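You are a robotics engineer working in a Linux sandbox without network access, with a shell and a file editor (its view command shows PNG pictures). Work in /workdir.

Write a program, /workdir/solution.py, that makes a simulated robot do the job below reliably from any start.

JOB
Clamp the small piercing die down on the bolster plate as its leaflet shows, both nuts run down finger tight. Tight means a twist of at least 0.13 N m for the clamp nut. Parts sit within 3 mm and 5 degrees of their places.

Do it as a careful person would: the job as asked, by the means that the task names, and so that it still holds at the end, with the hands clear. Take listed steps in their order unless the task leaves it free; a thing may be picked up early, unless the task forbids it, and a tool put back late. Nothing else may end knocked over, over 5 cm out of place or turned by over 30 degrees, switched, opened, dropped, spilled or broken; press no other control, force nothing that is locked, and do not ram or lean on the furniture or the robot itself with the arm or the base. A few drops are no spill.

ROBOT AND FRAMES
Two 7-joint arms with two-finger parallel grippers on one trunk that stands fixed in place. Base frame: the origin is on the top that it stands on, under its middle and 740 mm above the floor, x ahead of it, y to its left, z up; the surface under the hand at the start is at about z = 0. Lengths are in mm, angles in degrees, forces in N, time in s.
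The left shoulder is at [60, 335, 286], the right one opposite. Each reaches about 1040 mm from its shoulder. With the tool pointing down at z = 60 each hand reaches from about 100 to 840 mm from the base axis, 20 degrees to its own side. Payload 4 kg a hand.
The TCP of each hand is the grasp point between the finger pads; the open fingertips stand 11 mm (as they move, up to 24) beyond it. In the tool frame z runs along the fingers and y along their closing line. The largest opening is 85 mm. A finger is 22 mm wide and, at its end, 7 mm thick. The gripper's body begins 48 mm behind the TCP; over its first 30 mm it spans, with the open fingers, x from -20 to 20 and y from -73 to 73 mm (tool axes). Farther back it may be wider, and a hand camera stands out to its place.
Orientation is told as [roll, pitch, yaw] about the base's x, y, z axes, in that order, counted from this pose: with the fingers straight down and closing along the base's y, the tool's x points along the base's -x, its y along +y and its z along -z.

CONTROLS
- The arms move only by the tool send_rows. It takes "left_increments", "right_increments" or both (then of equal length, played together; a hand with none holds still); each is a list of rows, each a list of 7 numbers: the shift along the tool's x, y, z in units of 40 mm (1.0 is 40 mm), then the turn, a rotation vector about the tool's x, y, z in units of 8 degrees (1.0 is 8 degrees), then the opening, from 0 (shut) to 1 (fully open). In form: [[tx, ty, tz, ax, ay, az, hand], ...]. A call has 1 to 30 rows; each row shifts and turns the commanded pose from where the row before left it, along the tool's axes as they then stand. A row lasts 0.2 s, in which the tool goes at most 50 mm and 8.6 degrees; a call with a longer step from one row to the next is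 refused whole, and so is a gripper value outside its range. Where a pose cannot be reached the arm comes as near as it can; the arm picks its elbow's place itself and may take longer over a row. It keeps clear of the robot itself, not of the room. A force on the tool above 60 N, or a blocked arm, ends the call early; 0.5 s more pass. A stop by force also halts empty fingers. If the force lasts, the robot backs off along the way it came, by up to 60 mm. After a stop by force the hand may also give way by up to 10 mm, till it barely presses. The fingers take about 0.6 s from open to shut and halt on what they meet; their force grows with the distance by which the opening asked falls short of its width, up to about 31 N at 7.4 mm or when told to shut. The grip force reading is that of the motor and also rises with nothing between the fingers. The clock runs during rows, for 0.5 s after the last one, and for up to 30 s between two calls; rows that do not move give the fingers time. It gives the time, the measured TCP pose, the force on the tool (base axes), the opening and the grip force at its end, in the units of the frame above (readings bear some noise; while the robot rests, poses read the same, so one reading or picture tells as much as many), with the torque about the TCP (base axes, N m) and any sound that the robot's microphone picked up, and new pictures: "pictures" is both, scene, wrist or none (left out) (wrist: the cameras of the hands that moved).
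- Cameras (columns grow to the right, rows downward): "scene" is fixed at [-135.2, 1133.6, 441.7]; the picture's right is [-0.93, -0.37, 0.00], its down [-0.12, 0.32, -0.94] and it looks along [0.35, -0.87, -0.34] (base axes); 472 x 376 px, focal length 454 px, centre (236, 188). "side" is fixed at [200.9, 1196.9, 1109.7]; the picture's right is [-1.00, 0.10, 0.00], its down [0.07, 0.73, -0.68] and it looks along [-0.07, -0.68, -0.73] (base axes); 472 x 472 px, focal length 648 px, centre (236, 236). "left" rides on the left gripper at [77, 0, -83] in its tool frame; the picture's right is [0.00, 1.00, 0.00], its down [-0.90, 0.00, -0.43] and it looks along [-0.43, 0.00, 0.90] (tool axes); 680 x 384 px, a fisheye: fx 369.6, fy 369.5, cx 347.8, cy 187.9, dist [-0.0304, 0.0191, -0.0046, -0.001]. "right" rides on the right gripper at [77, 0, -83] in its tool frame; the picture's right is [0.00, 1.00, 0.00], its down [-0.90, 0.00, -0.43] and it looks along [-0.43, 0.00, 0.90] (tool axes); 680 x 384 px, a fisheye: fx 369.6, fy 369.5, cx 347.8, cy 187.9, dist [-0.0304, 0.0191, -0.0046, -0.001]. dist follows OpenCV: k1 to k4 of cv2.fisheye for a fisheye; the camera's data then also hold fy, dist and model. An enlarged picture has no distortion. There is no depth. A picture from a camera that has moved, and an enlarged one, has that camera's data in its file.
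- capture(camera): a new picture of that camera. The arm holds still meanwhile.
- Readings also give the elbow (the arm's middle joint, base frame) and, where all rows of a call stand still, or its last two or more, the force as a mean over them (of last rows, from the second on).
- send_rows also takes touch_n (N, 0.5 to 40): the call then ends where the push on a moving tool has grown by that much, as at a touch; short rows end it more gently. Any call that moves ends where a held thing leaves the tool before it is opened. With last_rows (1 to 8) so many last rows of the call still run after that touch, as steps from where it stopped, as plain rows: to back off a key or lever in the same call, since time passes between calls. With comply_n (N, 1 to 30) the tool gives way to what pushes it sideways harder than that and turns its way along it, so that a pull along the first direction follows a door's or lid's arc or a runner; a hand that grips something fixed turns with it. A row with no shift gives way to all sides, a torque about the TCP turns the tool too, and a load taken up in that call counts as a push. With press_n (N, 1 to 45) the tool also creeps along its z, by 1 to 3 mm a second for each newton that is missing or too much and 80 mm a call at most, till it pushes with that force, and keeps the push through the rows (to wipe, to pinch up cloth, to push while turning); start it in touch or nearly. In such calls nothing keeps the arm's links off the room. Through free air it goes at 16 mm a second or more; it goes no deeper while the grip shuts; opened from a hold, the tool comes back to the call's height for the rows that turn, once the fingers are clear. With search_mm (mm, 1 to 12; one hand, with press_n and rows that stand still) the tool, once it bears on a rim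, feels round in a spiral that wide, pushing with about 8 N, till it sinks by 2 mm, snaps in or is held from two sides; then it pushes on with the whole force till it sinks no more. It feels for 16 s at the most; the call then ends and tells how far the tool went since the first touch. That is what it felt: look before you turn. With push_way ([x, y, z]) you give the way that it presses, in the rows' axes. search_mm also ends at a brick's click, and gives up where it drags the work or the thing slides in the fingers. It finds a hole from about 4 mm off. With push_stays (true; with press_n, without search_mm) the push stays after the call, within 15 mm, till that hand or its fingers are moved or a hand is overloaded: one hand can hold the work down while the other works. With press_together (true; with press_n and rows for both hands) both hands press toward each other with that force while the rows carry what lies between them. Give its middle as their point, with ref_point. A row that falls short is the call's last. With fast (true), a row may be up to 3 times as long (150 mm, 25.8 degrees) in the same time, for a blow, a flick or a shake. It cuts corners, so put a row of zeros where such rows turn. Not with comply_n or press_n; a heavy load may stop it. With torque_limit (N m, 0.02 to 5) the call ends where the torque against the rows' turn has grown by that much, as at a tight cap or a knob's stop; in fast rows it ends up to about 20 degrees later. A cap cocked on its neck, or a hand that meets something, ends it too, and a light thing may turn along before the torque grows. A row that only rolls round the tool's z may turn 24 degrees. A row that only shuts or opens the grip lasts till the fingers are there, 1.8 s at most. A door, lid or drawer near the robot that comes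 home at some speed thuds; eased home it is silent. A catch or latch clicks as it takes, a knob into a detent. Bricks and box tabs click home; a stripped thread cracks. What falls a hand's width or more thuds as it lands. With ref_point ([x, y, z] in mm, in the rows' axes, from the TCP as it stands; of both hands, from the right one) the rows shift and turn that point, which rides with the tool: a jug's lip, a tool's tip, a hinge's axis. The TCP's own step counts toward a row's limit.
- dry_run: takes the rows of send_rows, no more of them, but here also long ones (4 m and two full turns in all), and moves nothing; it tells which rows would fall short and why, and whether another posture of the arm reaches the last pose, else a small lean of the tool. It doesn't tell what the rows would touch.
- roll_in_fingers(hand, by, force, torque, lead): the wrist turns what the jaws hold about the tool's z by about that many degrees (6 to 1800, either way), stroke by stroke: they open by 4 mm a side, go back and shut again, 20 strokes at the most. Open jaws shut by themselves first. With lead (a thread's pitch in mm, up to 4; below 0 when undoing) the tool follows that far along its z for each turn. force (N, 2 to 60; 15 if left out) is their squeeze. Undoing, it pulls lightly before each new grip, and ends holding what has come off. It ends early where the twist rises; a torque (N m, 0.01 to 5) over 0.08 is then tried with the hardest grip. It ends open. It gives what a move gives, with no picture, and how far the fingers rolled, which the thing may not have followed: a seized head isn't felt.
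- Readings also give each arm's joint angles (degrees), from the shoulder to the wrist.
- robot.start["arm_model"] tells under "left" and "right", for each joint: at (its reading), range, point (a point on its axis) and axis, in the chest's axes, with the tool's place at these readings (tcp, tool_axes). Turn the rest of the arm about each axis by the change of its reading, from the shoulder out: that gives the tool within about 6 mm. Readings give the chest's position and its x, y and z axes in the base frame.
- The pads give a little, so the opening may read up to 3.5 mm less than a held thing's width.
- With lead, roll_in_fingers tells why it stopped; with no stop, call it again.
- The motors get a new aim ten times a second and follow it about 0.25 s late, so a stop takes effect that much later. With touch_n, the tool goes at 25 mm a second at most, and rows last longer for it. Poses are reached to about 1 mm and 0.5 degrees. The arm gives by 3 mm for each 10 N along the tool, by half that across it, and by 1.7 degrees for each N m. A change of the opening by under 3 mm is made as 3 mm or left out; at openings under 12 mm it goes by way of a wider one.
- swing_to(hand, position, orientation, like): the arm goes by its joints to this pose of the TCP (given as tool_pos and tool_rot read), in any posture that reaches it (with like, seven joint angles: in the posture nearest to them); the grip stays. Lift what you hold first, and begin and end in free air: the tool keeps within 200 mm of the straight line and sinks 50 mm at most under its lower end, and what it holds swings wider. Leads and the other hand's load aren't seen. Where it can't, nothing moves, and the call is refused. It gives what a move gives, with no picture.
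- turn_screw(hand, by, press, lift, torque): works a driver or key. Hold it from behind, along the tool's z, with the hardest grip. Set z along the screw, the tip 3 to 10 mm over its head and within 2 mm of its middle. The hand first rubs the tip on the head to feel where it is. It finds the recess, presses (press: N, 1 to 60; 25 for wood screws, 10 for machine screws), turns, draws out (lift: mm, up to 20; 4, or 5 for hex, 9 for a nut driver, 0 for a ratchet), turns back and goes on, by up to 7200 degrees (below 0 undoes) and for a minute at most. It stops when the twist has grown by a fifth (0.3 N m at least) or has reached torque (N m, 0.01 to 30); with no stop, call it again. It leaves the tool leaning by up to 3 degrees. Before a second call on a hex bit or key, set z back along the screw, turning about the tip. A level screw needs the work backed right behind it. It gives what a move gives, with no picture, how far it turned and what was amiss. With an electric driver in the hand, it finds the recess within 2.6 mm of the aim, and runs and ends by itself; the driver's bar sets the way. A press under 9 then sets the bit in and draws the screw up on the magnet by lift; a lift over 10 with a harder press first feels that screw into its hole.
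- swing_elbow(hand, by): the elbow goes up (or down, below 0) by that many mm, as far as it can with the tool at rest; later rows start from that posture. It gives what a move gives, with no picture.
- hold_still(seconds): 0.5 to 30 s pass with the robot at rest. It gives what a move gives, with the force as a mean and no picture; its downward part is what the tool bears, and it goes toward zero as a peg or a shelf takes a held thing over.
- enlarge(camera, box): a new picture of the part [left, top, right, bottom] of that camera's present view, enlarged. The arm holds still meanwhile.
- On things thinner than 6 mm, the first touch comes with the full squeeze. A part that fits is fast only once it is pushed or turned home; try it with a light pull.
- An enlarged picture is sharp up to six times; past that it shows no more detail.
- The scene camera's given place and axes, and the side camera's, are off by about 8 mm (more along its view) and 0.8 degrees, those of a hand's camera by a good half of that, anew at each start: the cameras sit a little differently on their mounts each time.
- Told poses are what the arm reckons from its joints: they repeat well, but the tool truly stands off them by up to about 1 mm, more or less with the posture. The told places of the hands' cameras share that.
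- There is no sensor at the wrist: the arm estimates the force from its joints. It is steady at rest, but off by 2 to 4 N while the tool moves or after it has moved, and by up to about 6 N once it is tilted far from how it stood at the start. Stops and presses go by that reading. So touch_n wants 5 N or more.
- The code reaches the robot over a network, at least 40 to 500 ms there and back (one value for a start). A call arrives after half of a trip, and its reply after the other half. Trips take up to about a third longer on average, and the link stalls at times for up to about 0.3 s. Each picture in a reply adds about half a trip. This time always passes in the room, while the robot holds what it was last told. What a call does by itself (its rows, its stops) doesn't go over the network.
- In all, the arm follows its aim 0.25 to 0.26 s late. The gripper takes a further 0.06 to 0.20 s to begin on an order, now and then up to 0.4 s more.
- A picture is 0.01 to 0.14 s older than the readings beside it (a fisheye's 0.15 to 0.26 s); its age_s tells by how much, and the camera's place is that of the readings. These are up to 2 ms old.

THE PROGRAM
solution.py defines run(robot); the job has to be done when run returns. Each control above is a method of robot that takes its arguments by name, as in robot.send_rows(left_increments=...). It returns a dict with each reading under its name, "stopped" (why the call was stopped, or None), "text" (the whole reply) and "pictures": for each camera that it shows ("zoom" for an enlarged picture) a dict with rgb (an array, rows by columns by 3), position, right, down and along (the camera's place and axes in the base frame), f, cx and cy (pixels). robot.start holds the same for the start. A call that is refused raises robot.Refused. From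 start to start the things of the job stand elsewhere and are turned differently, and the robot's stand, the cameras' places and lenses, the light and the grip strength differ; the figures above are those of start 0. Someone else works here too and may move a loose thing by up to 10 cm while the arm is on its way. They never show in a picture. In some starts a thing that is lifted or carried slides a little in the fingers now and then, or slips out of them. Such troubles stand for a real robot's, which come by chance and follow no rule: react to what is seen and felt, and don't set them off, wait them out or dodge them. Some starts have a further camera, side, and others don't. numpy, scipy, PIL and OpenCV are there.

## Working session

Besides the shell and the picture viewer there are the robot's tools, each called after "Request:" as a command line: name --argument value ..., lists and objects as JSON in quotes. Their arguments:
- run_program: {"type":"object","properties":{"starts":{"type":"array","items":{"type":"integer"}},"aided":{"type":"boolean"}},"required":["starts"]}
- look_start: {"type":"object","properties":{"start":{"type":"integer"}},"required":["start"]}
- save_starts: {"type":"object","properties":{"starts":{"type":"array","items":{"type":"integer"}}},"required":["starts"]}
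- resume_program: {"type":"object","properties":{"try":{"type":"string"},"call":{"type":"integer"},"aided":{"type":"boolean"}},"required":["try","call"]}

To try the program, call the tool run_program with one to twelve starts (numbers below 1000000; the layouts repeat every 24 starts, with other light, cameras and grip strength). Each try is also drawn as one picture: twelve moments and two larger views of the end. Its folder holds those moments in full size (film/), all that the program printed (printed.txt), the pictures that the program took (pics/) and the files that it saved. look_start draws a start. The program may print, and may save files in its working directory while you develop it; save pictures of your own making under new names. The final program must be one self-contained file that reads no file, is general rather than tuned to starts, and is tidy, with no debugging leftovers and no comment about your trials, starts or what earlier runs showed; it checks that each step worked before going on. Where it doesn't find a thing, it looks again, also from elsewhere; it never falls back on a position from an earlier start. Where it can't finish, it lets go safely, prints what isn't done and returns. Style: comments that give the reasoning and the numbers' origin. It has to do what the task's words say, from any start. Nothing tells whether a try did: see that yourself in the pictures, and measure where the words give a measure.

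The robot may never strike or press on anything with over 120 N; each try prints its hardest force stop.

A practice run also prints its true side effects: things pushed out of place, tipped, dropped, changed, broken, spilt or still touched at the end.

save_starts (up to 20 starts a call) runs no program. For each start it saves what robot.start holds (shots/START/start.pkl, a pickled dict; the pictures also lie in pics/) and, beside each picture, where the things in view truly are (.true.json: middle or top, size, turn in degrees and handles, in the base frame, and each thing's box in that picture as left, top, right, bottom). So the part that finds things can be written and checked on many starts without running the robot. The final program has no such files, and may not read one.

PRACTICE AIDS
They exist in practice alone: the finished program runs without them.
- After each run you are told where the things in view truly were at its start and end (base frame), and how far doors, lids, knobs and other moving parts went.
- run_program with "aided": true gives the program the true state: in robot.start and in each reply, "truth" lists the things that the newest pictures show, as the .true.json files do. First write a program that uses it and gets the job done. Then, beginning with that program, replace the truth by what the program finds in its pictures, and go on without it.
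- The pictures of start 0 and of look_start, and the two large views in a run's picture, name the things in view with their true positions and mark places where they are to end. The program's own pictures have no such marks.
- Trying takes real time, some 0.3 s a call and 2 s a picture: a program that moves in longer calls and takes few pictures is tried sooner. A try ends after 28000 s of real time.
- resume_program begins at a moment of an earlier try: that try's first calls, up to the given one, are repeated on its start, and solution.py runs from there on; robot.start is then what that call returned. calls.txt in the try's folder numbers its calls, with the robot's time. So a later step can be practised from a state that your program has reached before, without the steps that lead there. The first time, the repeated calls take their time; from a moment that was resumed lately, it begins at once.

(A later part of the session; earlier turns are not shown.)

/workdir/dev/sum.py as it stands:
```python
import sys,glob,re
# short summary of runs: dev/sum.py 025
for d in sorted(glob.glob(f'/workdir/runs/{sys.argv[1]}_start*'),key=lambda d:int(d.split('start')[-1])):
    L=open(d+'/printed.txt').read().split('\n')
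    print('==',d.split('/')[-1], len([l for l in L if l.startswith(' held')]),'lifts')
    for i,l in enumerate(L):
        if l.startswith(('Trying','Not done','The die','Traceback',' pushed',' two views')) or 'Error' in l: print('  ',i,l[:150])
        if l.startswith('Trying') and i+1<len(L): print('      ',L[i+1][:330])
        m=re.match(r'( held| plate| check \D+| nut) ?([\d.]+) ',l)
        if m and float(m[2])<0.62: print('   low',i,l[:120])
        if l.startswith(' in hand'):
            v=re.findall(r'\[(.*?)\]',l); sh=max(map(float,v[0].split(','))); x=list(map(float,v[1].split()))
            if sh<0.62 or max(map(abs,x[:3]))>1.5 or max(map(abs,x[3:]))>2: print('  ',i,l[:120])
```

Request:
run_program --starts '[3,14,2,5,12,16]' --aided true

```text
start 3: the program ran to its end; ended at 1200 s after 698 calls; force stops 0; side effects: none; picture: runs/025_start3/film.png
truly, at the start (base frame, mm): piercing die middle [121.0, 133.0, 15.0], turned 0.0 degrees; riser block middle [387.0, 438.0, 13.0], turned -154.0 degrees; heel block middle [190.0, 211.0, 19.0], turned 152.0 degrees; hairpin strap middle [187.0, 0.0, 6.0], turned 90.0 degrees; clamp washer middle [394.0, -41.0, 15.0], turned -95.0 degrees; riser block middle [242.0, 515.0, 13.0], turned 29.0 degrees; heel block middle [317.0, 587.0, 19.0], turned 147.0 degrees; hairpin strap middle [546.0, -54.0, 6.0], turned 120.0 degrees; clamp washer middle [390.0, -95.0, 15.0], turned -95.0 degrees; clamp nut middle [492.0, 44.0, 9.0], turned -82.0 degrees; clamp nut middle [223.0, -184.0, 9.0], turned -147.0 degrees; clamping leaflet middle [556.0, 304.0, 133.0], turned -85.0 degrees; washer rest middle [392.0, -68.0, 6.0], turned -95.0 degrees; trial blank middle [331.0, -305.0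, 40.0], turned -90.0 degrees; blank stand middle [346.0, -305.0, 20.0], turned -90.0 degrees; die insert middle [226.0, -285.0, 7.0], turned 90.0 degrees
truly, at the end (base frame, mm): piercing die middle [346.0, 171.0, 65.0], turned -90.0 degrees; riser block middle [346.0, 206.0, 37.0], turned 90.0 degrees; heel block middle [346.0, 30.0, 43.0], turned 122.0 degrees; hairpin strap middle [346.0, 68.0, 68.0], turned -90.0 degrees; clamp washer middle [346.0, 89.0, 77.0], turned -4.0 degrees; riser block middle [346.0, 134.0, 37.0], turned 90.0 degrees; heel block middle [347.0, 311.0, 43.0], turned -34.0 degrees; hairpin strap middle [347.0, 273.0, 68.0], turned 90.0 degrees; clamp washer middle [346.0, 252.0, 77.0], turned -11.0 degrees; clamp nut middle [346.0, 252.0, 89.0], turned -15.0 degrees; clamp nut middle [223.0, -184.0, 9.0], turned -147.0 degrees; washer rest middle [391.0, -67.0, 6.0], turned -92.0 degrees; die insert middle [226.0, -365.0, 7.0], turned -90.0 degrees; trial blank middle [331.0, -305.0, 40.0], turned -90.0 degrees; clamping leaflet middle [556.0, 304.0, 133.0], turned -85.0 degrees; blank stand middle [346.0, -305.0, 20.0], turned -90.0 degrees
': [80.0, 98.0]}, {'centre': [223.0, -184.0, 9.0], 'yaw': -147.0, 'tilt': 0, 'foot_top_z': [0.0, 18.0]}]
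  at left [372. 343. 568.] [175. -49.  94. 118.  54.  68.  63.]
Trying again: the left arm stopped on its way: the arm fell short.
[295.   54.7 150. ] None [{'centre': [346.0, 252.0, 89.0], 'yaw': -15.0, 'tilt': 0, 'foot_top_z': [80.0, 98.0]}, {'centre': [223.0, -184.0, 9.0], 'yaw': -147.0, 'tilt': 0, 'foot_top_z': [0.0, 18.0]}]
  at left [371. 342. 569.] [176. -49.  94. 118.  54.  68.  63.]
Trying again: the left arm stopped on its way: the arm fell short.
[295.4  53.1 151.2] None [{'centre': [346.0, 252.0, 89.0], 'yaw': -15.0, 'tilt': 0, 'foot_top_z': [80.0, 98.0]}, {'centre': [223.0, -184.0, 9.0], 'yaw': -147.0, 'tilt': 0, 'foot_top_z': [0.0, 18.0]}]
  at left [371. 343. 569.] [175. -49.  94. 118.  54.  68.  63.]
Trying again: the left arm stopped on its way: the arm fell short.
[296.1  52.3 150.9] None [{'centre': [346.0, 252.0, 89.0], 'yaw': -15.0, 'tilt': 0, 'foot_top_z': [80.0, 98.0]}, {'centre': [223.0, -184.0, 9.0], 'yaw': -147.0, 'tilt': 0, 'foot_top_z': [0.0, 18.0]}]
  at left [370. 343. 570.] [175. -48.  95. 118.  54.  68.  62.]
Trying again: the left arm stopped on its way: the arm fell short.
[297.   50.5 151.7] None [{'centre': [346.0, 252.0, 89.0], 'yaw': -15.0, 'tilt': 0, 'foot_top_z': [80.0, 98.0]}, {'centre': [223.0, -184.0, 9.0], 'yaw': -147.0, 'tilt': 0, 'foot_top_z': [0.0, 18.0]}]
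  at left [370. 342. 570.] [176. -48.  95. 118.  54.  68.  62.]
Trying again: the left arm stopped on its way: the arm fell short.
[297.1  49.7 151.6] None [{'centre': [346.0, 252.0, 89.0], 'yaw': -15.0, 'tilt': 0, 'foot_top_z': [80.0, 98.0]}, {'centre': [223.0, -184.0, 9.0], 'yaw': -147.0, 'tilt': 0, 'foot_top_z': [0.0, 18.0]}]
  at left [370. 344. 571.] [175. -48.  95. 118.  54.  67.  61.]
Trying again: the left arm stopped on its way: the arm fell short.
[297.5  48.4 152. ] None [{'centre': [346.0, 252.0, 89.0], 'yaw': -15.0, 'tilt': 0, 'foot_top_z': [80.0, 98.0]}, {'centre': [223.0, -184.0, 9.0], 'yaw': -147.0, 'tilt': 0, 'foot_top_z': [0.0, 18.0]}]
  at left [368. 342. 572.] [176. -48.  95. 118.  54.  67.  60.]
Trying again: the left arm stopped on its way: the arm fell short.
[298.7  47.1 152.5] None [{'centre': [346.0, 252.0, 89.0], 'yaw': -15.0, 'tilt': 0, 'foot_top_z': [80.0, 98.0]}, {'centre': [223.0, -184.0, 9.0], 'yaw': -147.0, 'tilt': 0, 'foot_top_z': [0.0, 18.0]}]
Not done: the clamp nut could not be mounted. Still to be mounted: clamp nut.

start 14: the program ran to its end; ended at 472 s after 226 calls; force stops 0; side effects: none; picture: runs/025_start14/film.png
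truly, at the start (base frame, mm): piercing die middle [72.0, 200.0, 15.0], turned 138.0 degrees; riser block middle [286.0, 352.0, 13.0], turned 89.0 degrees; heel block middle [262.0, 445.0, 19.0], turned -104.0 degrees; hairpin strap middle [381.0, -18.0, 6.0], turned -1.0 degrees; clamp washer middle [282.0, -117.0, 15.0], turned -61.0 degrees; riser block middle [267.0, 601.0, 13.0], turned 127.0 degrees; heel block middle [160.0, 342.0, 19.0], turned 17.0 degrees; hairpin strap middle [374.0, -167.0, 6.0], turned 93.0 degrees; clamp washer middle [308.0, -164.0, 15.0], turned -61.0 degrees; clamp nut middle [178.0, -23.0, 9.0], turned -5.0 degrees; clamp nut middle [145.0, 69.0, 9.0], turned -87.0 degrees; clamping leaflet middle [550.0, 192.0, 133.0], turned -91.0 degrees; light switch rocker middle [685.0, 450.0, 503.0], turned to 7.0 degrees (shut -7.0, open 7.0); washer rest middle [295.0, -140.0, 6.0], turned -61.0 degrees
truly, at the end (base frame, mm): piercing die middle [296.0, 171.0, 65.0], turned 90.0 degrees; riser block middle [296.0, 134.0, 37.0], turned 90.0 degrees; heel block middle [262.0, 445.0, 19.0], turned -104.0 degrees; hairpin strap middle [381.0, -18.0, 6.0], turned -1.0 degrees; clamp washer middle [282.0, -117.0, 15.0], turned -61.0 degrees; riser block middle [296.0, 206.0, 37.0], turned -90.0 degrees; heel block middle [160.0, 342.0, 19.0], turned 17.0 degrees; hairpin strap middle [374.0, -167.0, 6.0], turned 93.0 degrees; clamp washer middle [308.0, -164.0, 15.0], turned -61.0 degrees; clamp nut middle [178.0, -23.0, 9.0], turned -5.0 degrees; clamp nut middle [145.0, 69.0, 9.0], turned -87.0 degrees; clamping leaflet middle [550.0, 192.0, 133.0], turned -91.0 degrees
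truly, parts that move: light switch rocker turns from -7 (shut) to 7 (open) degrees: 7 at the start, 7 to 7 on the way, 7 at the end
er 1.38 36 -10 0 0.0 [159.43 342.29  -0.  ]
  at right [109.  13. 524.] [ 83.  55.  20.  46. -26.  80. -90.]
Trying again: the right arm stopped on its way: the arm fell short.
[173.7 329.8 168.5] None [{'centre': [262.0, 445.0, 19.0], 'yaw': -104.0, 'tilt': 0, 'foot_top_z': [0.0, 38.0]}, {'centre': [160.0, 342.0, 19.0], 'yaw': 17.0, 'tilt': 0, 'foot_top_z': [0.0, 38.0]}]
  at right [  76. -291.  705.] [ 75.   6.  16. 101.  -2.  74. -28.]
  at right [ 146. -212.  680.] [ 56.  20.  30.  84. -10.  78. -16.]
  at right [171. -93. 616.] [66. 38. 12. 52. -7. 90. 14.]
stock heel block 1.82 [159.23 342.46  -0.  ] -0.0
PLAN heel block right transfer 1.39 36 -10 0 0.0 [159.23 342.46  -0.  ]
  at right [ 99.  16. 522.] [ 85.  56.  25.  46. -31.  81. -88.]
Trying again: the right arm stopped on its way: the arm fell short.
[173.4 328.9 168.6] None [{'centre': [262.0, 445.0, 19.0], 'yaw': -104.0, 'tilt': 0, 'foot_top_z': [0.0, 38.0]}, {'centre': [160.0, 342.0, 19.0], 'yaw': 17.0, 'tilt': 0, 'foot_top_z': [0.0, 38.0]}]
  at right [  71. -288.  704.] [ 83.   6.  24. 101.  -2.  73. -28.]
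  at right [ 143. -199.  677.] [ 60.  21.  36.  84. -12.  79. -14.]
  at right [157. -87. 615.] [ 69.  38.  20.  53. -12.  90.  16.]
stock heel block 1.82 [159.34 342.34  -0.  ] 0.0
PLAN heel block right transfer 1.38 36 -10 0 0.0 [159.34 342.34  -0.  ]
  at right [ 87.  22. 515.] [ 87.  56.  32.  46. -36.  82. -87.]
Trying again: the right arm stopped on its way: the arm fell short.
[173.6 330.7 168.1] None [{'centre': [262.0, 445.0, 19.0], 'yaw': -104.0, 'tilt': 0, 'foot_top_z': [0.0, 38.0]}, {'centre': [160.0, 342.0, 19.0], 'yaw': 17.0, 'tilt': 0, 'foot_top_z': [0.0, 38.0]}]
  at right [  69. -283.  704.] [ 86.   6.  30. 101.  -3.  74. -26.]
  at right [ 135. -188.  675.] [ 65.  22.  43.  85. -15.  79. -11.]
  at right [151. -82. 613.] [ 71.  38.  24.  54. -15.  90.  18.]
stock heel block 1.78 [158.97 342.37  -0.  ] 0.0
PLAN heel block right transfer 1.38 36 -10 0 0.0 [158.97 342.37  -0.  ]
  at right [ 81.  25. 511.] [ 88.  57.  35.  45. -38.  84. -86.]
Trying again: the right arm stopped on its way: the arm fell short.
[174.  329.8 167.6] None [{'centre': [262.0, 445.0, 19.0], 'yaw': -104.0, 'tilt': 0, 'foot_top_z': [0.0, 38.0]}, {'centre': [160.0, 342.0, 19.0], 'yaw': 17.0, 'tilt': 0, 'foot_top_z': [0.0, 38.0]}]
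Not done: the heel block could not be mounted. Still to be mounted: heel block, heel block, hairpin strap, hairpin strap, clamp washer, clamp washer, clamp nut, clamp nut.

start 2: the program ran to its end; ended at 1166 s after 509 calls; force stops 0; side effects: none; picture: runs/025_start2/film.png
truly, at the start (base frame, mm): piercing die middle [232.0, 516.0, 15.0], turned 102.0 degrees; riser block middle [394.0, 168.0, 13.0], turned -80.0 degrees; heel block middle [44.0, 210.0, 19.0], turned -19.0 degrees; hairpin strap middle [118.0, -51.0, 6.0], turned 99.0 degrees; clamp washer middle [330.0, -52.0, 15.0], turned -117.0 degrees; riser block middle [142.0, 171.0, 13.0], turned -85.0 degrees; heel block middle [583.0, 489.0, 19.0], turned 1.0 degrees; hairpin strap middle [476.0, -129.0, 6.0], turned 170.0 degrees; clamp washer middle [305.0, -100.0, 15.0], turned -117.0 degrees; clamp nut middle [169.0, 78.0, 9.0], turned -69.0 degrees; clamp nut middle [217.0, 198.0, 9.0], turned 132.0 degrees; washer rest middle [317.0, -76.0, 6.0], turned -117.0 degrees; clamping leaflet middle [562.0, 170.0, 133.0], turned -89.0 degrees; trial blank middle [281.0, -305.0, 40.0], turned -90.0 degrees; blank stand middle [296.0, -305.0, 20.0], turned -90.0 degrees; side gauge middle [459.0, -290.0, 4.0], turned 0.0 degrees
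truly, at the end (base frame, mm): piercing die middle [296.0, 171.0, 65.0], turned -90.0 degrees; riser block middle [296.0, 134.0, 37.0], turned 90.0 degrees; heel block middle [296.0, 30.0, 43.0], turned -169.0 degrees; hairpin strap middle [297.0, 68.0, 68.0], turned -90.0 degrees; clamp washer middle [296.0, 88.0, 77.0], turned -30.0 degrees; riser block middle [296.0, 206.0, 37.0], turned -90.0 degrees; heel block middle [296.0, 310.0, 43.0], turned -59.0 degrees; hairpin strap middle [297.0, 272.0, 68.0], turned 90.0 degrees; clamp washer middle [296.0, 252.0, 77.0], turned -27.0 degrees; clamp nut middle [296.0, 252.0, 89.0], turned 105.0 degrees; clamp nut middle [296.0, 88.0, 89.0], turned -63.0 degrees; washer rest middle [318.0, -75.0, 6.0], turned -118.0 degrees; clamping leaflet middle [562.0, 170.0, 133.0], turned -89.0 degrees; trial blank middle [281.0, -305.0, 40.0], turned -90.0 degrees; blank stand middle [296.0, -305.0, 20.0], turned -90.0 degrees; die insert middle [176.0, -285.0, 7.0], turned 90.0 degrees

 roll 609 95.0 the twist at the wrist rose to the torque asked for [295.5 251.6 110.2] 29.2 [0.3 0.2 0.4]
 nut 0.87 [ 0.22  0.22  0.25  0.    0.   48.14]
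 roll 411 1.0 the twist at the wrist rose to the torque asked for [295.9 251.8 110.2] 29.2 [ 0.1 -0.1  0.7]
PLAN clamp nut right transfer 1.82 19.0 0 10.0 0.0 [215.53 198.4    0.  ]
  at right [246. -92. 579.] [ 53.  46. -39.  76.  30.  67.  79.]
spot clamp nut [0.98, 0.25] [0.93]
PLAN clamp nut right transfer 2.72 19.0 0 20.0 0.0 [216.7 198.1   0. ]
  at right [134. -68. 606.] [ 75.  40.   4.  77.  -3.  62. -69.]
 down None [ 0.2  -0.09  0.25  0.   -0.1   0.03] [0.4 0.1 1.1]
 grip 21.6 19.0 [ 0.2  -0.19 -0.05  0.   -0.1   0.03] [0.3 0.3 1.2]
Trying again: the fingers shut to 22 mm at the clamp nut.
[216.9 198.3  28.2] None [{'centre': [296.0, 252.0, 89.0], 'yaw': 105.0, 'tilt': 0, 'foot_top_z': [80.0, 98.0]}, {'centre': [217.0, 199.0, 9.0], 'yaw': 133.0, 'tilt': 0, 'foot_top_z': [0.0, 18.0]}]
  at right [179. -83. 605.] [ 66.  41. -15.  76.  11.  64.  -8.]
spot clamp nut [0.98, 0.46] [0.84]
PLAN clamp nut right transfer 2.58 19.0 0 10.0 0.0 [216.49 198.45  -0.  ]
  at right [247. -93. 579.] [ 53.  46. -39.  76.  30.  67.  78.]
spot clamp nut [0.98, 0.27] [0.91]
PLAN clamp nut right transfer 2.54 19.0 0 10.0 0.0 [216.62 198.46  -0.  ]
  at right [247. -93. 579.] [ 53.  46. -39.  76.  30.  67.  78.]
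 down None [-0.1  -0.15  0.55  0.1   0.1  -0.01] [1.9 0.4 0.4]
 grip 19.2 19.0 [-0.17  0.06  0.05  0.1   0.1  -0.51] [0.7 0.8 0.6]
 held 0.95 [ 0.36 -0.33 -0.1  -0.    0.    0.51]
  at right [ 155. -127.  642.] [ 66.  32.   9.  94.  -6.  55. -75.]
 in hand [0.86, 0.5, 0.45, 0.21, 0.19] [ 0.07 -0.11 -0.14  0.12  0.1   0.04] 19.2
 plate 0.83 [-0.4  -0.06 -0.08] [ 0.07 -0.02 -0.1 ]
 put True -0.75 [ 0.15 -0.38 10.25  0.23  0.1  -0.16] [ 0.1 -0.3  1.7]
 roll 360 360.0 None [296.   88.2 117.1] 29.2 [-0.2  0.4  0.6]
 nut 0.87 [-0.05 -0.29  9.03  0.    0.   -0.07]
 roll 1800 850.0 None [295.7  88.1 114. ] 29.2 [ 0.3 -1.1 -0.2]
 nut 0.91 [-0.35 -0.31  5.19  0.   -0.   -9.87]
 roll 1427 900.0 None [296.3  87.9 109.6] 29.2 [ 0.3 -0.9  0.1]
 nut 0.91 [-0.38 -0.23  0.96  0.   -0.   -9.5 ]
 roll 557 41.0 the twist at the wrist rose to the torque asked for [296.   88.  110.4] 29.2 [-0.4 -0.6 -0.1]
 nut 0.9 [ 0.19  0.03  0.29  0.    0.   -8.24]
 roll 418 1.0 the twist at the wrist rose to the torque asked for [296.2  87.8 110. ] 29.2 [ 0.9 -0.7  0.7]
The die is clamped: all parts are at their places and both nuts are tight.

start 5: the program ran to its end; ended at 340 s after 215 calls; force stops 0; side effects: none; picture: runs/025_start5/film.png
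truly, at the start (base frame, mm): piercing die middle [239.0, 543.0, 15.0], turned -173.0 degrees; riser block middle [446.0, 352.0, 13.0], turned -42.0 degrees; heel block middle [441.0, 497.0, 19.0], turned 72.0 degrees; hairpin strap middle [185.0, -112.0, 6.0], turned -107.0 degrees; clamp washer middle [358.0, -6.0, 15.0], turned -94.0 degrees; riser block middle [185.0, 394.0, 13.0], turned -164.0 degrees; heel block middle [609.0, 498.0, 19.0], turned 163.0 degrees; hairpin strap middle [196.0, 23.0, 6.0], turned -27.0 degrees; clamp washer middle [354.0, -59.0, 15.0], turned -94.0 degrees; clamp nut middle [452.0, 256.0, 9.0], turned -67.0 degrees; clamp nut middle [167.0, 234.0, 9.0], turned -171.0 degrees; washer rest middle [356.0, -33.0, 6.0], turned -94.0 degrees; clamping leaflet middle [612.0, 101.0, 133.0], turned -94.0 degrees; light switch rocker middle [734.0, 500.0, 503.0], turned to 7.0 degrees (shut -7.0, open 7.0); trial blank middle [331.0, -255.0, 40.0], turned -90.0 degrees; blank stand middle [346.0, -255.0, 20.0], turned -90.0 degrees
truly, at the end (base frame, mm): piercing die middle [346.0, 220.0, 65.0], turned -90.0 degrees; riser block middle [346.0, 256.0, 37.0], turned 90.0 degrees; heel block middle [346.0, 360.0, 43.0], turned -109.0 degrees; hairpin strap middle [185.0, -112.0, 6.0], turned -107.0 degrees; clamp washer middle [358.0, -6.0, 15.0], turned -94.0 degrees; riser block middle [346.0, 184.0, 37.0], turned 90.0 degrees; heel block middle [346.0, 80.0, 43.0], turned -47.0 degrees; hairpin strap middle [196.0, 23.0, 6.0], turned -27.0 degrees; clamp washer middle [354.0, -59.0, 15.0], turned -94.0 degrees; clamp nut middle [452.0, 256.0, 9.0], turned -67.0 degrees; clamp nut middle [167.0, 234.0, 9.0], turned -171.0 degrees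; washer rest middle [356.0, -33.0, 6.0], turned -94.0 degrees; die insert middle [226.0, -235.0, 7.0], turned 90.0 degrees; trial blank middle [331.0, -255.0, 40.0], turned -90.0 degrees; clamping leaflet middle [612.0, 101.0, 133.0], turned -94.0 degrees; blank stand middle [346.0, -255.0, 20.0], turned -90.0 degrees
truly, parts that move: light switch rocker turns from -7 (shut) to 7 (open) degrees: 7 at the start, 7 to 7 on the way, 7 at the end
'yaw': -27.0, 'tilt': 0, 'foot_top_z': [0.0, 12.0]}]
  at left [369. 342. 571.] [176. -48.  94. 120.  54.  67. -26.]
Trying again: the left arm stopped on its way: the arm fell short.
[282.9  55.8 150.2] None [{'centre': [185.0, -112.0, 6.0], 'yaw': -107.0, 'tilt': 0, 'foot_top_z': [0.0, 12.0]}, {'centre': [196.0, 23.0, 6.0], 'yaw': -27.0, 'tilt': 0, 'foot_top_z': [0.0, 12.0]}]
  at left [370. 343. 570.] [175. -48.  94. 120.  54.  67. -26.]
Trying again: the left arm stopped on its way: the arm fell short.
[282.1  55.8 149.9] None [{'centre': [185.0, -112.0, 6.0], 'yaw': -107.0, 'tilt': 0, 'foot_top_z': [0.0, 12.0]}, {'centre': [196.0, 23.0, 6.0], 'yaw': -27.0, 'tilt': 0, 'foot_top_z': [0.0, 12.0]}]
  at left [370. 343. 570.] [175. -48.  94. 120.  54.  67. -26.]
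Trying again: the left arm stopped on its way: the arm fell short.
[282.2  55.7 149.9] None [{'centre': [185.0, -112.0, 6.0], 'yaw': -107.0, 'tilt': 0, 'foot_top_z': [0.0, 12.0]}, {'centre': [196.0, 23.0, 6.0], 'yaw': -27.0, 'tilt': 0, 'foot_top_z': [0.0, 12.0]}]
  at left [365. 344. 576.] [175. -47.  94. 120.  53.  66. -26.]
Trying again: the left arm stopped on its way: the arm fell short.
[281.1  55.3 150.8] None [{'centre': [185.0, -112.0, 6.0], 'yaw': -107.0, 'tilt': 0, 'foot_top_z': [0.0, 12.0]}, {'centre': [196.0, 23.0, 6.0], 'yaw': -27.0, 'tilt': 0, 'foot_top_z': [0.0, 12.0]}]
  at left [364. 342. 576.] [175. -47.  94. 120.  53.  66. -27.]
Trying again: the left arm stopped on its way: the arm fell short.
[280.6  53.9 151.1] None [{'centre': [185.0, -112.0, 6.0], 'yaw': -107.0, 'tilt': 0, 'foot_top_z': [0.0, 12.0]}, {'centre': [196.0, 23.0, 6.0], 'yaw': -27.0, 'tilt': 0, 'foot_top_z': [0.0, 12.0]}]
  at left [364. 342. 576.] [175. -47.  94. 120.  53.  66. -27.]
Trying again: the left arm stopped on its way: the arm fell short.
[280.6  53.9 151. ] None [{'centre': [185.0, -112.0, 6.0], 'yaw': -107.0, 'tilt': 0, 'foot_top_z': [0.0, 12.0]}, {'centre': [196.0, 23.0, 6.0], 'yaw': -27.0, 'tilt': 0, 'foot_top_z': [0.0, 12.0]}]
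  at left [363. 343. 578.] [175. -47.  94. 120.  53.  66. -27.]
Trying again: the left arm stopped on its way: the arm fell short.
[279.3  53.6 152.2] None [{'centre': [185.0, -112.0, 6.0], 'yaw': -107.0, 'tilt': 0, 'foot_top_z': [0.0, 12.0]}, {'centre': [196.0, 23.0, 6.0], 'yaw': -27.0, 'tilt': 0, 'foot_top_z': [0.0, 12.0]}]
Not done: the hairpin strap could not be mounted. Still to be mounted: hairpin strap, hairpin strap, clamp washer, clamp washer, clamp nut, clamp nut.

start 12: the program crashed; ended at 599 s after 326 calls; force stops 0; side effects: none; picture: runs/025_start12/film.png
truly, at the start (base frame, mm): piercing die middle [307.0, 494.0, 15.0], turned -107.0 degrees; riser block middle [152.0, 254.0, 13.0], turned 137.0 degrees; heel block middle [429.0, 654.0, 19.0], turned 119.0 degrees; hairpin strap middle [146.0, -2.0, 6.0], turned 89.0 degrees; clamp washer middle [293.0, -71.0, 15.0], turned -65.0 degrees; riser block middle [411.0, 547.0, 13.0], turned 124.0 degrees; heel block middle [388.0, 448.0, 19.0], turned 0.0 degrees; hairpin strap middle [235.0, 241.0, 6.0], turned -104.0 degrees; clamp washer middle [316.0, -120.0, 15.0], turned -65.0 degrees; clamp nut middle [423.0, 107.0, 9.0], turned 51.0 degrees; clamp nut middle [98.0, -45.0, 9.0], turned 177.0 degrees; washer rest middle [305.0, -95.0, 6.0], turned -65.0 degrees; clamping leaflet middle [564.0, 327.0, 133.0], turned -89.0 degrees; trial blank middle [331.0, -255.0, 40.0], turned -90.0 degrees; side gauge middle [509.0, -240.0, 4.0], turned 0.0 degrees; die insert middle [226.0, -235.0, 7.0], turned 90.0 degrees
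truly, at the end (base frame, mm): piercing die middle [347.0, 220.0, 65.0], turned 90.0 degrees; riser block middle [346.0, 256.0, 37.0], turned -90.0 degrees; heel block middle [347.0, 360.0, 43.0], turned -61.0 degrees; hairpin strap middle [346.0, 118.0, 68.0], turned -90.0 degrees; clamp washer middle [346.0, 303.0, 77.0], turned 25.0 degrees; riser block middle [346.0, 184.0, 37.0], turned -90.0 degrees; heel block middle [346.0, 80.0, 43.0], turned 149.0 degrees; hairpin strap middle [346.0, 323.0, 68.0], turned 90.0 degrees; clamp washer middle [297.0, -91.0, 7.0], turned 116.0 degrees; clamp nut middle [423.0, 107.0, 9.0], turned 51.0 degrees; clamp nut middle [98.0, -45.0, 9.0], turned 177.0 degrees; washer rest middle [303.0, -93.0, 6.0], turned -63.0 degrees; trial blank middle [331.0, -255.0, 40.0], turned -90.0 degrees; die insert middle [226.0, -235.0, 7.0], turned 90.0 degrees; stripper bar middle [444.0, -270.0, 5.0], turned 0.0 degrees; side gauge middle [509.0, -240.0, 4.0], turned 0.0 degrees
  1.6   0.07] [ 0.04 -0.04 -0.22]
 put False -0.61 [ 0.3  -0.11  6.89 -0.14  0.14 -0.21] [2.4 0.  3.4]
 check clamp washer 0.78 [ 0.06 -0.52  0.    0.   -0.   -0.  ]
PLAN clamp washer left transfer 1.18 32 10 0 7.5 [ 318.01 -119.64   12.  ]
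  at left [279. 178. 612.] [ 36.  40. -30.  88.  11.  54.  70.]
spot clamp washer [0.99, 0.2] [1.0]
PLAN clamp washer left transfer 1.08 32 10 0 7.5 [ 317.99 -118.13   12.  ]
  at left [279. 180. 612.] [ 36.  40. -30.  88.  11.  54.  70.]
 down None [-0.07 -0.05  0.59  0.02 -0.2  -0.1 ] [0.5 1.1 2.3]
 grip 31.2 32 [-0.09 -0.27  0.29  0.12 -0.2  -0.1 ] [ 0.  -0.2  1.8]
 held 0.99 [-0.18 -0.63 -0.09  0.    0.   -0.  ]
Trying again: the clamp washer has slipped out of the fingers.
[ 320.1 -115.9  146.3] stopped in row 7 (left hand): the held thing left the tool; the commanded pose is now the measured one [{'centre': [346.0, 303.0, 77.0], 'yaw': 25.0, 'tilt': 0, 'foot_top_z': [74.0, 80.0]}, {'centre': [297.0, -91.0, 7.0], 'yaw': 116.0, 'tilt': 180, 'foot_top_z': [4.0, 10.0]}]
  at left [201. 127. 627.] [56. 36. -5. 85.  3. 59. -2.]
spot clamp washer [0.92, 0.22] [0.49]
  at left [159. 130. 643.] [ 65.  32.  12.  88.  -7.  60. -61.]
 two views 1.0 [298.07 -90.41   3.95  -0.14  -0.96   0.  ]
Traceback (most recent call last):
  File "solution.py", line 1499, in run
    job.mount(*step)
    ~~~~~~~~~^^^^^^^
  File "solution.py", line 1484, in mount
    if self.move_part(shape, seat, posts):
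       ~~~~~~~~~~~~~~^^^^^^^^^^^^^^^^^^^^
  File "solution.py", line 1435, in move_part
    thing, arm, grip, target, direct = self.choose(shape, seat)
                                       ~~~~~~~~~~~^^^^^^^^^^^^^
  File "solution.py", line 1424, in choose
    plans = [(*planner(thing, targets, shape is NUT), thing) for thing in things]
               ~~~~~~~^^^^^^^^^^^^^^^^^^^^^^^^^^^^^^
  File "solution.py", line 991, in transfer
    for grip in grips_of(thing.shape, deep=on_rib and thing.shape is WASHER):
                ~~~~~~~~^^^^^^^^^^^^^^^^^^^^^^^^^^^^^^^^^^^^^^^^^^^^^^^^^^^^
  File "solution.py", line 923, in grips_of
    for tip in [shape.tip] + deep * [REST_FLOOR + 2 - REST.height]]
                             ~~~~~^~~~~~~~~~~~~~~~~~~~~~~~~~~~~~~~
TypeError: can't multiply sequence by non-int of type 'numpy.bool'

start 16: the program ran to its end; ended at 1113 s after 461 calls; force stops 0; side effects: none; picture: runs/025_start16/film.png
truly, at the start (base frame, mm): piercing die middle [80.0, 210.0, 15.0], turned 140.0 degrees; riser block middle [336.0, 514.0, 13.0], turned -29.0 degrees; heel block middle [394.0, 105.0, 19.0], turned -125.0 degrees; hairpin strap middle [349.0, -113.0, 6.0], turned -79.0 degrees; clamp washer middle [243.0, -117.0, 15.0], turned -83.0 degrees; riser block middle [176.0, 393.0, 13.0], turned -158.0 degrees; heel block middle [319.0, 381.0, 19.0], turned 137.0 degrees; hairpin strap middle [152.0, 55.0, 6.0], turned -13.0 degrees; clamp washer middle [250.0, -170.0, 15.0], turned -83.0 degrees; clamp nut middle [212.0, 219.0, 9.0], turned 53.0 degrees; clamp nut middle [170.0, -90.0, 9.0], turned -138.0 degrees; clamping leaflet middle [570.0, 204.0, 133.0], turned -86.0 degrees; washer rest middle [247.0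, -143.0, 6.0], turned -83.0 degrees; trial blank middle [281.0, -305.0, 40.0], turned -90.0 degrees; light switch rocker middle [684.0, 450.0, 503.0], turned to 7.0 degrees (shut -7.0, open 7.0); blank stand middle [296.0, -305.0, 20.0], turned -90.0 degrees
truly, at the end (base frame, mm): piercing die middle [296.0, 171.0, 65.0], turned -90.0 degrees; riser block middle [296.0, 206.0, 37.0], turned -90.0 degrees; heel block middle [296.0, 310.0, 43.0], turned -155.0 degrees; hairpin strap middle [296.0, 69.0, 68.0], turned -90.0 degrees; clamp washer middle [296.0, 87.0, 77.0], turned 0.0 degrees; riser block middle [296.0, 134.0, 37.0], turned 90.0 degrees; heel block middle [296.0, 30.0, 43.0], turned -74.0 degrees; hairpin strap middle [297.0, 273.0, 68.0], turned 90.0 degrees; clamp washer middle [296.0, 253.0, 77.0], turned 8.0 degrees; clamp nut middle [296.0, 88.0, 89.0], turned 93.0 degrees; clamp nut middle [296.0, 252.0, 89.0], turned -78.0 degrees; washer rest middle [248.0, -143.0, 6.0], turned -88.0 degrees; clamping leaflet middle [570.0, 204.0, 133.0], turned -86.0 degrees; trial blank middle [281.0, -305.0, 40.0], turned -90.0 degrees; blank stand middle [296.0, -305.0, 20.0], turned -90.0 degrees; die insert middle [176.0, -285.0, 7.0], turned 90.0 degrees
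truly, parts that move: light switch rocker turns from -7 (shut) to 7 (open) degrees: 7 at the start, 7 to 7 on the way, 7 at the end
0.07  0.01 -0.75  0.2  -0.   -0.15] [-1.2 -0.4 -1. ]
 held 0.97 [ 0.73 -0.12 -0.09  0.    0.   -0.06]
  at left [112. 338. 703.] [ -2.   7. -22. 133.   5.  40.  66.]
 in hand [0.91, 0.86, 0.32, 0.25, 0.23] [-0.11  0.04  0.07  0.01  0.33 -0.01] 18.9
 plate 0.91 [0.73 0.08 0.2 ] [ 0.04  0.01 -0.  ]
 put True -1.06 [ 0.72 -0.23  9.94 -0.16 -0.4  -0.08] [ 0.2 -2.8  2.2]
 roll 360 360.0 None [296.3 252.9 118.1] 29.1 [-0.2 -2.3  0. ]
 nut 0.89 [-0.28  0.24  9.05 -0.   -0.    0.38]
 roll 1800 910.0 None [296.2 252.1 115.3] 29.1 [-0.4 -2.3  0.3]
 nut 0.89 [-0.12  0.17  4.81 -0.   -0.   49.79]
 roll 1349 890.0 None [295.9 252.2 109.4] 29.1 [ 0.4 -2.1  1.8]
 nut 0.89 [-0.24  0.21  0.06 -0.   -0.   -0.  ]
 roll 371 2.0 the twist at the wrist rose to the torque asked for [296.3 252.  109.4] 29.1 [ 0.  -0.4  0. ]
 nut 0.91 [ 0.24 -0.09  0.11  0.    0.   45.06]
 roll 382 2.0 the twist at the wrist rose to the torque asked for [296.5 253.  109.5] 29.1 [-0.8 -0.7  2.4]
PLAN clamp nut right transfer 2.06 19.0 0 -10.0 0.0 [212.22 219.64   0.  ]
  at left [-12. 413. 692.] [-126.   16.  -64.   98.   15.   75.  -16.]
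  at right [-16.  11. 521.] [ -80.  -55. -118.   71.  -47.   80.  -30.]
spot clamp nut [0.98, 0.39] [0.89]
PLAN clamp nut right transfer 1.52 19.0 0 -10.0 0.0 [211.93 218.89   0.  ]
  at right [-14.   9. 524.] [ -80.  -55. -118.   72.  -47.   79.  -29.]
 down None [ 0.8  -0.04 -0.25 -0.1   0.3   0.29] [ 0.5  0.4 -1.4]
 grip 19.2 19.0 [ 0.55  0.62  0.15  0.1  -0.2   0.09] [ 0.6 -1.5 -0.6]
 held 0.88 [ 0.13 -0.05 -0.24  0.   -0.   -0.27]
  at right [ 55. -58. 607.] [ -92.  -40. -131.   93.  -32.   62.   50.]
 in hand [0.93, 0.87, 0.3, 0.25, 0.16] [ 0.16  0.06  0.   -0.01 -0.46 -0.03] 19.2
 plate 0.98 [-0.3  -0.09 -0.87] [ 0.06 -0.   -0.13]
 put True -0.3 [-0.69 -0.24 10.7   0.04  0.22  0.26] [-0.7  0.6 -0.7]
 roll 360 360.0 None [293.9  79.  121.8] 29.1 [ 0.2  0.  -1.1]
 nut 0.83 [0.15 0.07 9.74 0.   0.   0.43]
 roll 1800 770.0 None [295.4  87.8 115.8] 29.1 [ 0.  -1.1 -1.1]
 nut 0.95 [ 0.12 -0.36  6.03  0.    0.   10.02]
 roll 1600 706.0 None [298.9  91.3 116.7] 29.1 [ 0.5 -1.1 -1.9]
 nut 0.94 [-0.18  0.08  2.26 -0.   -0.   22.86]
 roll 824 332.0 the twist at the wrist rose to the torque asked for [295.4  88.  109.1] 29.1 [ 0.3 -0.3 -0.7]
 nut 0.89 [ 0.3   0.06  0.82 -0.    0.   44.8 ]
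 roll 527 2.0 the twist at the wrist rose to the torque asked for [295.   88.5 109.5] 29.1 [ 0.1 -1.1 -1.9]
The die is clamped: all parts are at their places and both nuts are tight.
```

```bash
cd /workdir
python3 - <<'E'
import pickle,pprint
d=pickle.load(open('shots/3/start.pkl','rb'))
pprint.pprint(d['arm_model'],width=200,compact=True); print({k:v for k,v in d.items() if 'chest' in k or 'joint' in k})
E
python3 dev/sum.py 025 | grep -v "fell short" | grep -v "^       \[" | cut -c1-170
```

```text
{'left': {'at': [62.84, 20.7, 95.0, 104.82, -21.15, 77.84, -142.85],
          'axis': [[0.0, 0.0, -1.0], [0.8897, 0.4565, 0.0], [0.1613, -0.3145, 0.9355], [-0.5029, 0.7894, 0.3521], [0.7797, 0.5901, -0.2095], [-0.6036, 0.7973, -0.0007], [0.0014, 0.0001, -1.0]],
          'point': [[60.0, 330.0, -128.3], [64.8, 332.5, 0.0], [104.4, 269.2, 196.8], [141.5, 198.0, 391.4], [307.3, 316.0, 345.5], [390.0, 378.3, 323.3], [390.3, 378.2, 155.8]],
          'range': [[-175.0, 175.0], [-126.0, 126.0], [-175.0, 175.0], [2.0, 145.0], [-175.0, 175.0], [-117.0, 117.0], [-175.0, 175.0]],
          'slides': [False, False, False, False, False, False, False],
          'tcp': [390.5, 378.2, 13.8],
          'tool_axes': [[-1.0, 0.0004, -0.0014], [0.0004, 1.0, 0.0001], [0.0014, 0.0001, -1.0]]},
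 'right': {'at': [35.67, 17.09, -8.78, 88.78, 2.63, 74.27, 135.33],
           'axis': [[0.0, 0.0, 1.0], [-0.5831, 0.8124, 0.0], [-0.2387, -0.1713, -0.9559], [-0.6948, 0.7178, 0.0448], [-0.6833, -0.6783, 0.2701], [-0.7044, 0.7098, 0.0006], [-0.0003, -0.0012, 1.0]],
           'point': [[60.0, -330.0, -128.3], [63.1, -334.4, 0.0], [117.1, -303.5, 201.1], [162.9, -262.9, 402.5], [300.9, -116.9, 346.5], [373.1, -44.9, 317.9], [373.1, -44.6, 150.4]],
           'range': [[-175.0, 175.0], [-126.0, 126.0], [-175.0, 175.0], [2.0, 145.0], [-175.0, 175.0], [-117.0, 117.0], [-175.0, 175.0]],
           'slides': [False, False, False, False, False, False, False],
           'tcp': [373.1, -44.4, 8.4],
           'tool_axes': [[-1.0, -0.0018, -0.0003], [-0.0018, 1.0, 0.0012], [0.0003, 0.0012, -1.0]]}}
{'left_joint angles': [62.8, 20.7, 95.0, 104.8, -21.1, 77.8, -142.8], 'right_joint angles': [35.7, 17.1, -8.8, 88.8, 2.6, 74.3, 135.3], 'chest position': [-0.1, -0.0, 285.8], 'chest axes': [[1.0, 0.0, 0.0], [0.0, 1.0, 0.0], [0.0, 0.0, 1.0]]}
== 025_start2 13 lifts
   105  in hand [0.84, 0.66, 0.53, 0.41, 0.29] [ 0.83 -0.24  1.64 -0.07 -1.34  0.03] 34.0
   114  two views 0.73 [119.81 -50.16   2.23  -3.93  -3.07  99.5 ]
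   low 119  held 0.43 [-1.45  0.54 -0.69  0.    0.   -0.05]
   120 Trying again: the hairpin strap does not sit in the fingers as it should.
   125  two views 0.76 [119.   -49.73   0.85  -1.81  -0.5  100.14]
   130  two views 0.7 [120.05 -50.01   1.79  -2.69  -2.23 100.21]
   low 135  held 0.51 [-0.12  0.33 -1.19  0.    0.    0.16]
   141  pushed None 2.02 [ 0.  -1.8  4.1]
   146  pushed None 2.1 [0.5 1.  6.9]
   151  pushed None 2.41 [-1.   2.3  7.4]
   152 Trying again: the hairpin strap stops 2 mm above its place.
   163  two views 0.84 [218.03 601.02   2.74   0.86   0.47 134.93]
   170  in hand [0.78, 0.71, 0.72, 0.36, 0.35] [-0.05 -0.08 -1.64  0.02 -0.77 -0.  ] 34.0
   232 Trying again: the fingers shut to 22 mm at the clamp nut.
   257 The die is clamped: all parts are at their places and both nuts are tight.
== 025_start3 15 lifts
   52  in hand [0.26, 0.89, 0.9, 0.17, 0.13] [ 0.03  0.21 -3.29  0.53 -0.07  0.07] 68.0
   111  pushed None 2.94 [ 0.7 -0.6  5.5]
   116  pushed None 2.69 [-1.6 -1.1  5.3]
   121  pushed None 2.75 [0.  1.4 5.3]
   122 Trying again: the hairpin strap stops 3 mm above its place.
   142  pushed None 2.32 [0.3 0.3 4.8]
   147  pushed None 2.81 [-0.2 -0.4  6. ]
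   152  pushed None 2.95 [ 0.1 -0.3  5.2]
   153 Trying again: the hairpin strap stops 3 mm above its place.
   156  in hand [0.68, 0.69, 0.7, 0.48, 0.27] [-0.58 -0.13 -3.16  0.04  0.07  0.09] 33.8
   173  pushed None 3.13 [0.1 0.1 7.1]
   178  pushed None 3.12 [-0.6 -3.   6.7]
   183  pushed None 2.56 [ 0.4 -0.5  5. ]
   184 Trying again: the hairpin strap stops 3 mm above its place.
   199 Trying again: the hairpin strap has slipped out of the fingers.
   216  pushed None 3.33 [-0.6 -2.3  6.8]
   221  pushed None 3.24 [0.9 0.  4.6]
   226  pushed None 2.81 [ 0.  -2.3  7.1]
   227 Trying again: the hairpin strap stops 3 mm above its place.
   241 Trying again: the fingers shut to 0 mm at the hairpin strap.
   262  pushed None 2.42 [1.8 0.9 4.4]
   267  pushed None 2.47 [ 0.1 -0.4  5.7]
   365 Not done: the clamp nut could not be mounted. Still to be mounted: clamp nut.
== 025_start5 5 lifts
   34  two views 0.79 [444.36 353.99  -0.06   5.62   2.32  47.81]
   41  in hand [0.77, 0.11, 0.11, 0.09, 0.06] [-0.1  -0.63  0.15 -3.31 -0.    0.  ] 68.0
   128 Not done: the hairpin strap could not be mounted. Still to be mounted: hairpin strap, hairpin strap, clamp washer, clamp washer, clamp nut, clamp nut.
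== 025_start12 9 lifts
   111 Trying again: the fingers shut to 0 mm at the hairpin strap.
   low 139  held 0.61 [ 0.09 -0.17 -0.06  0.   -0.    0.02]
   170 Trying again: the clamp washer has slipped out of the fingers.
   175  two views 1.0 [298.07 -90.41   3.95  -0.14  -0.96   0.  ]
   176 Traceback (most recent call last):
   199 TypeError: can't multiply sequence by non-int of type 'numpy.bool'
== 025_start14 3 lifts
   64 Trying again: the fingers shut to 0 mm at the piercing die.
   81  in hand [0.76, 0.89, 0.88, 0.87, 0.17] [ 0.34  0.05 -4.2   0.17 -0.52  0.11] 50.0
   161 Not done: the heel block could not be mounted. Still to be mounted: heel block, heel block, hairpin strap, hairpin strap, clamp washer, clamp washer, 
== 025_start16 12 lifts
   low 110  plate 0.61 [ 0.74 -0.31  0.65] [-0.   -0.    0.05]
   low 121  held 0.6 [-0.06 -0.11  0.01  0.   -0.   -0.01]
   136  in hand [0.93, 0.89, 0.51, 0.44, 0.35] [-1.04 -0.01  1.91  0.01  1.58  0.01] 33.9
   140  pushed None 2.29 [ 0.7 -0.4  5.1]
   221 The die is clamped: all parts are at their places and both nuts are tight.
```

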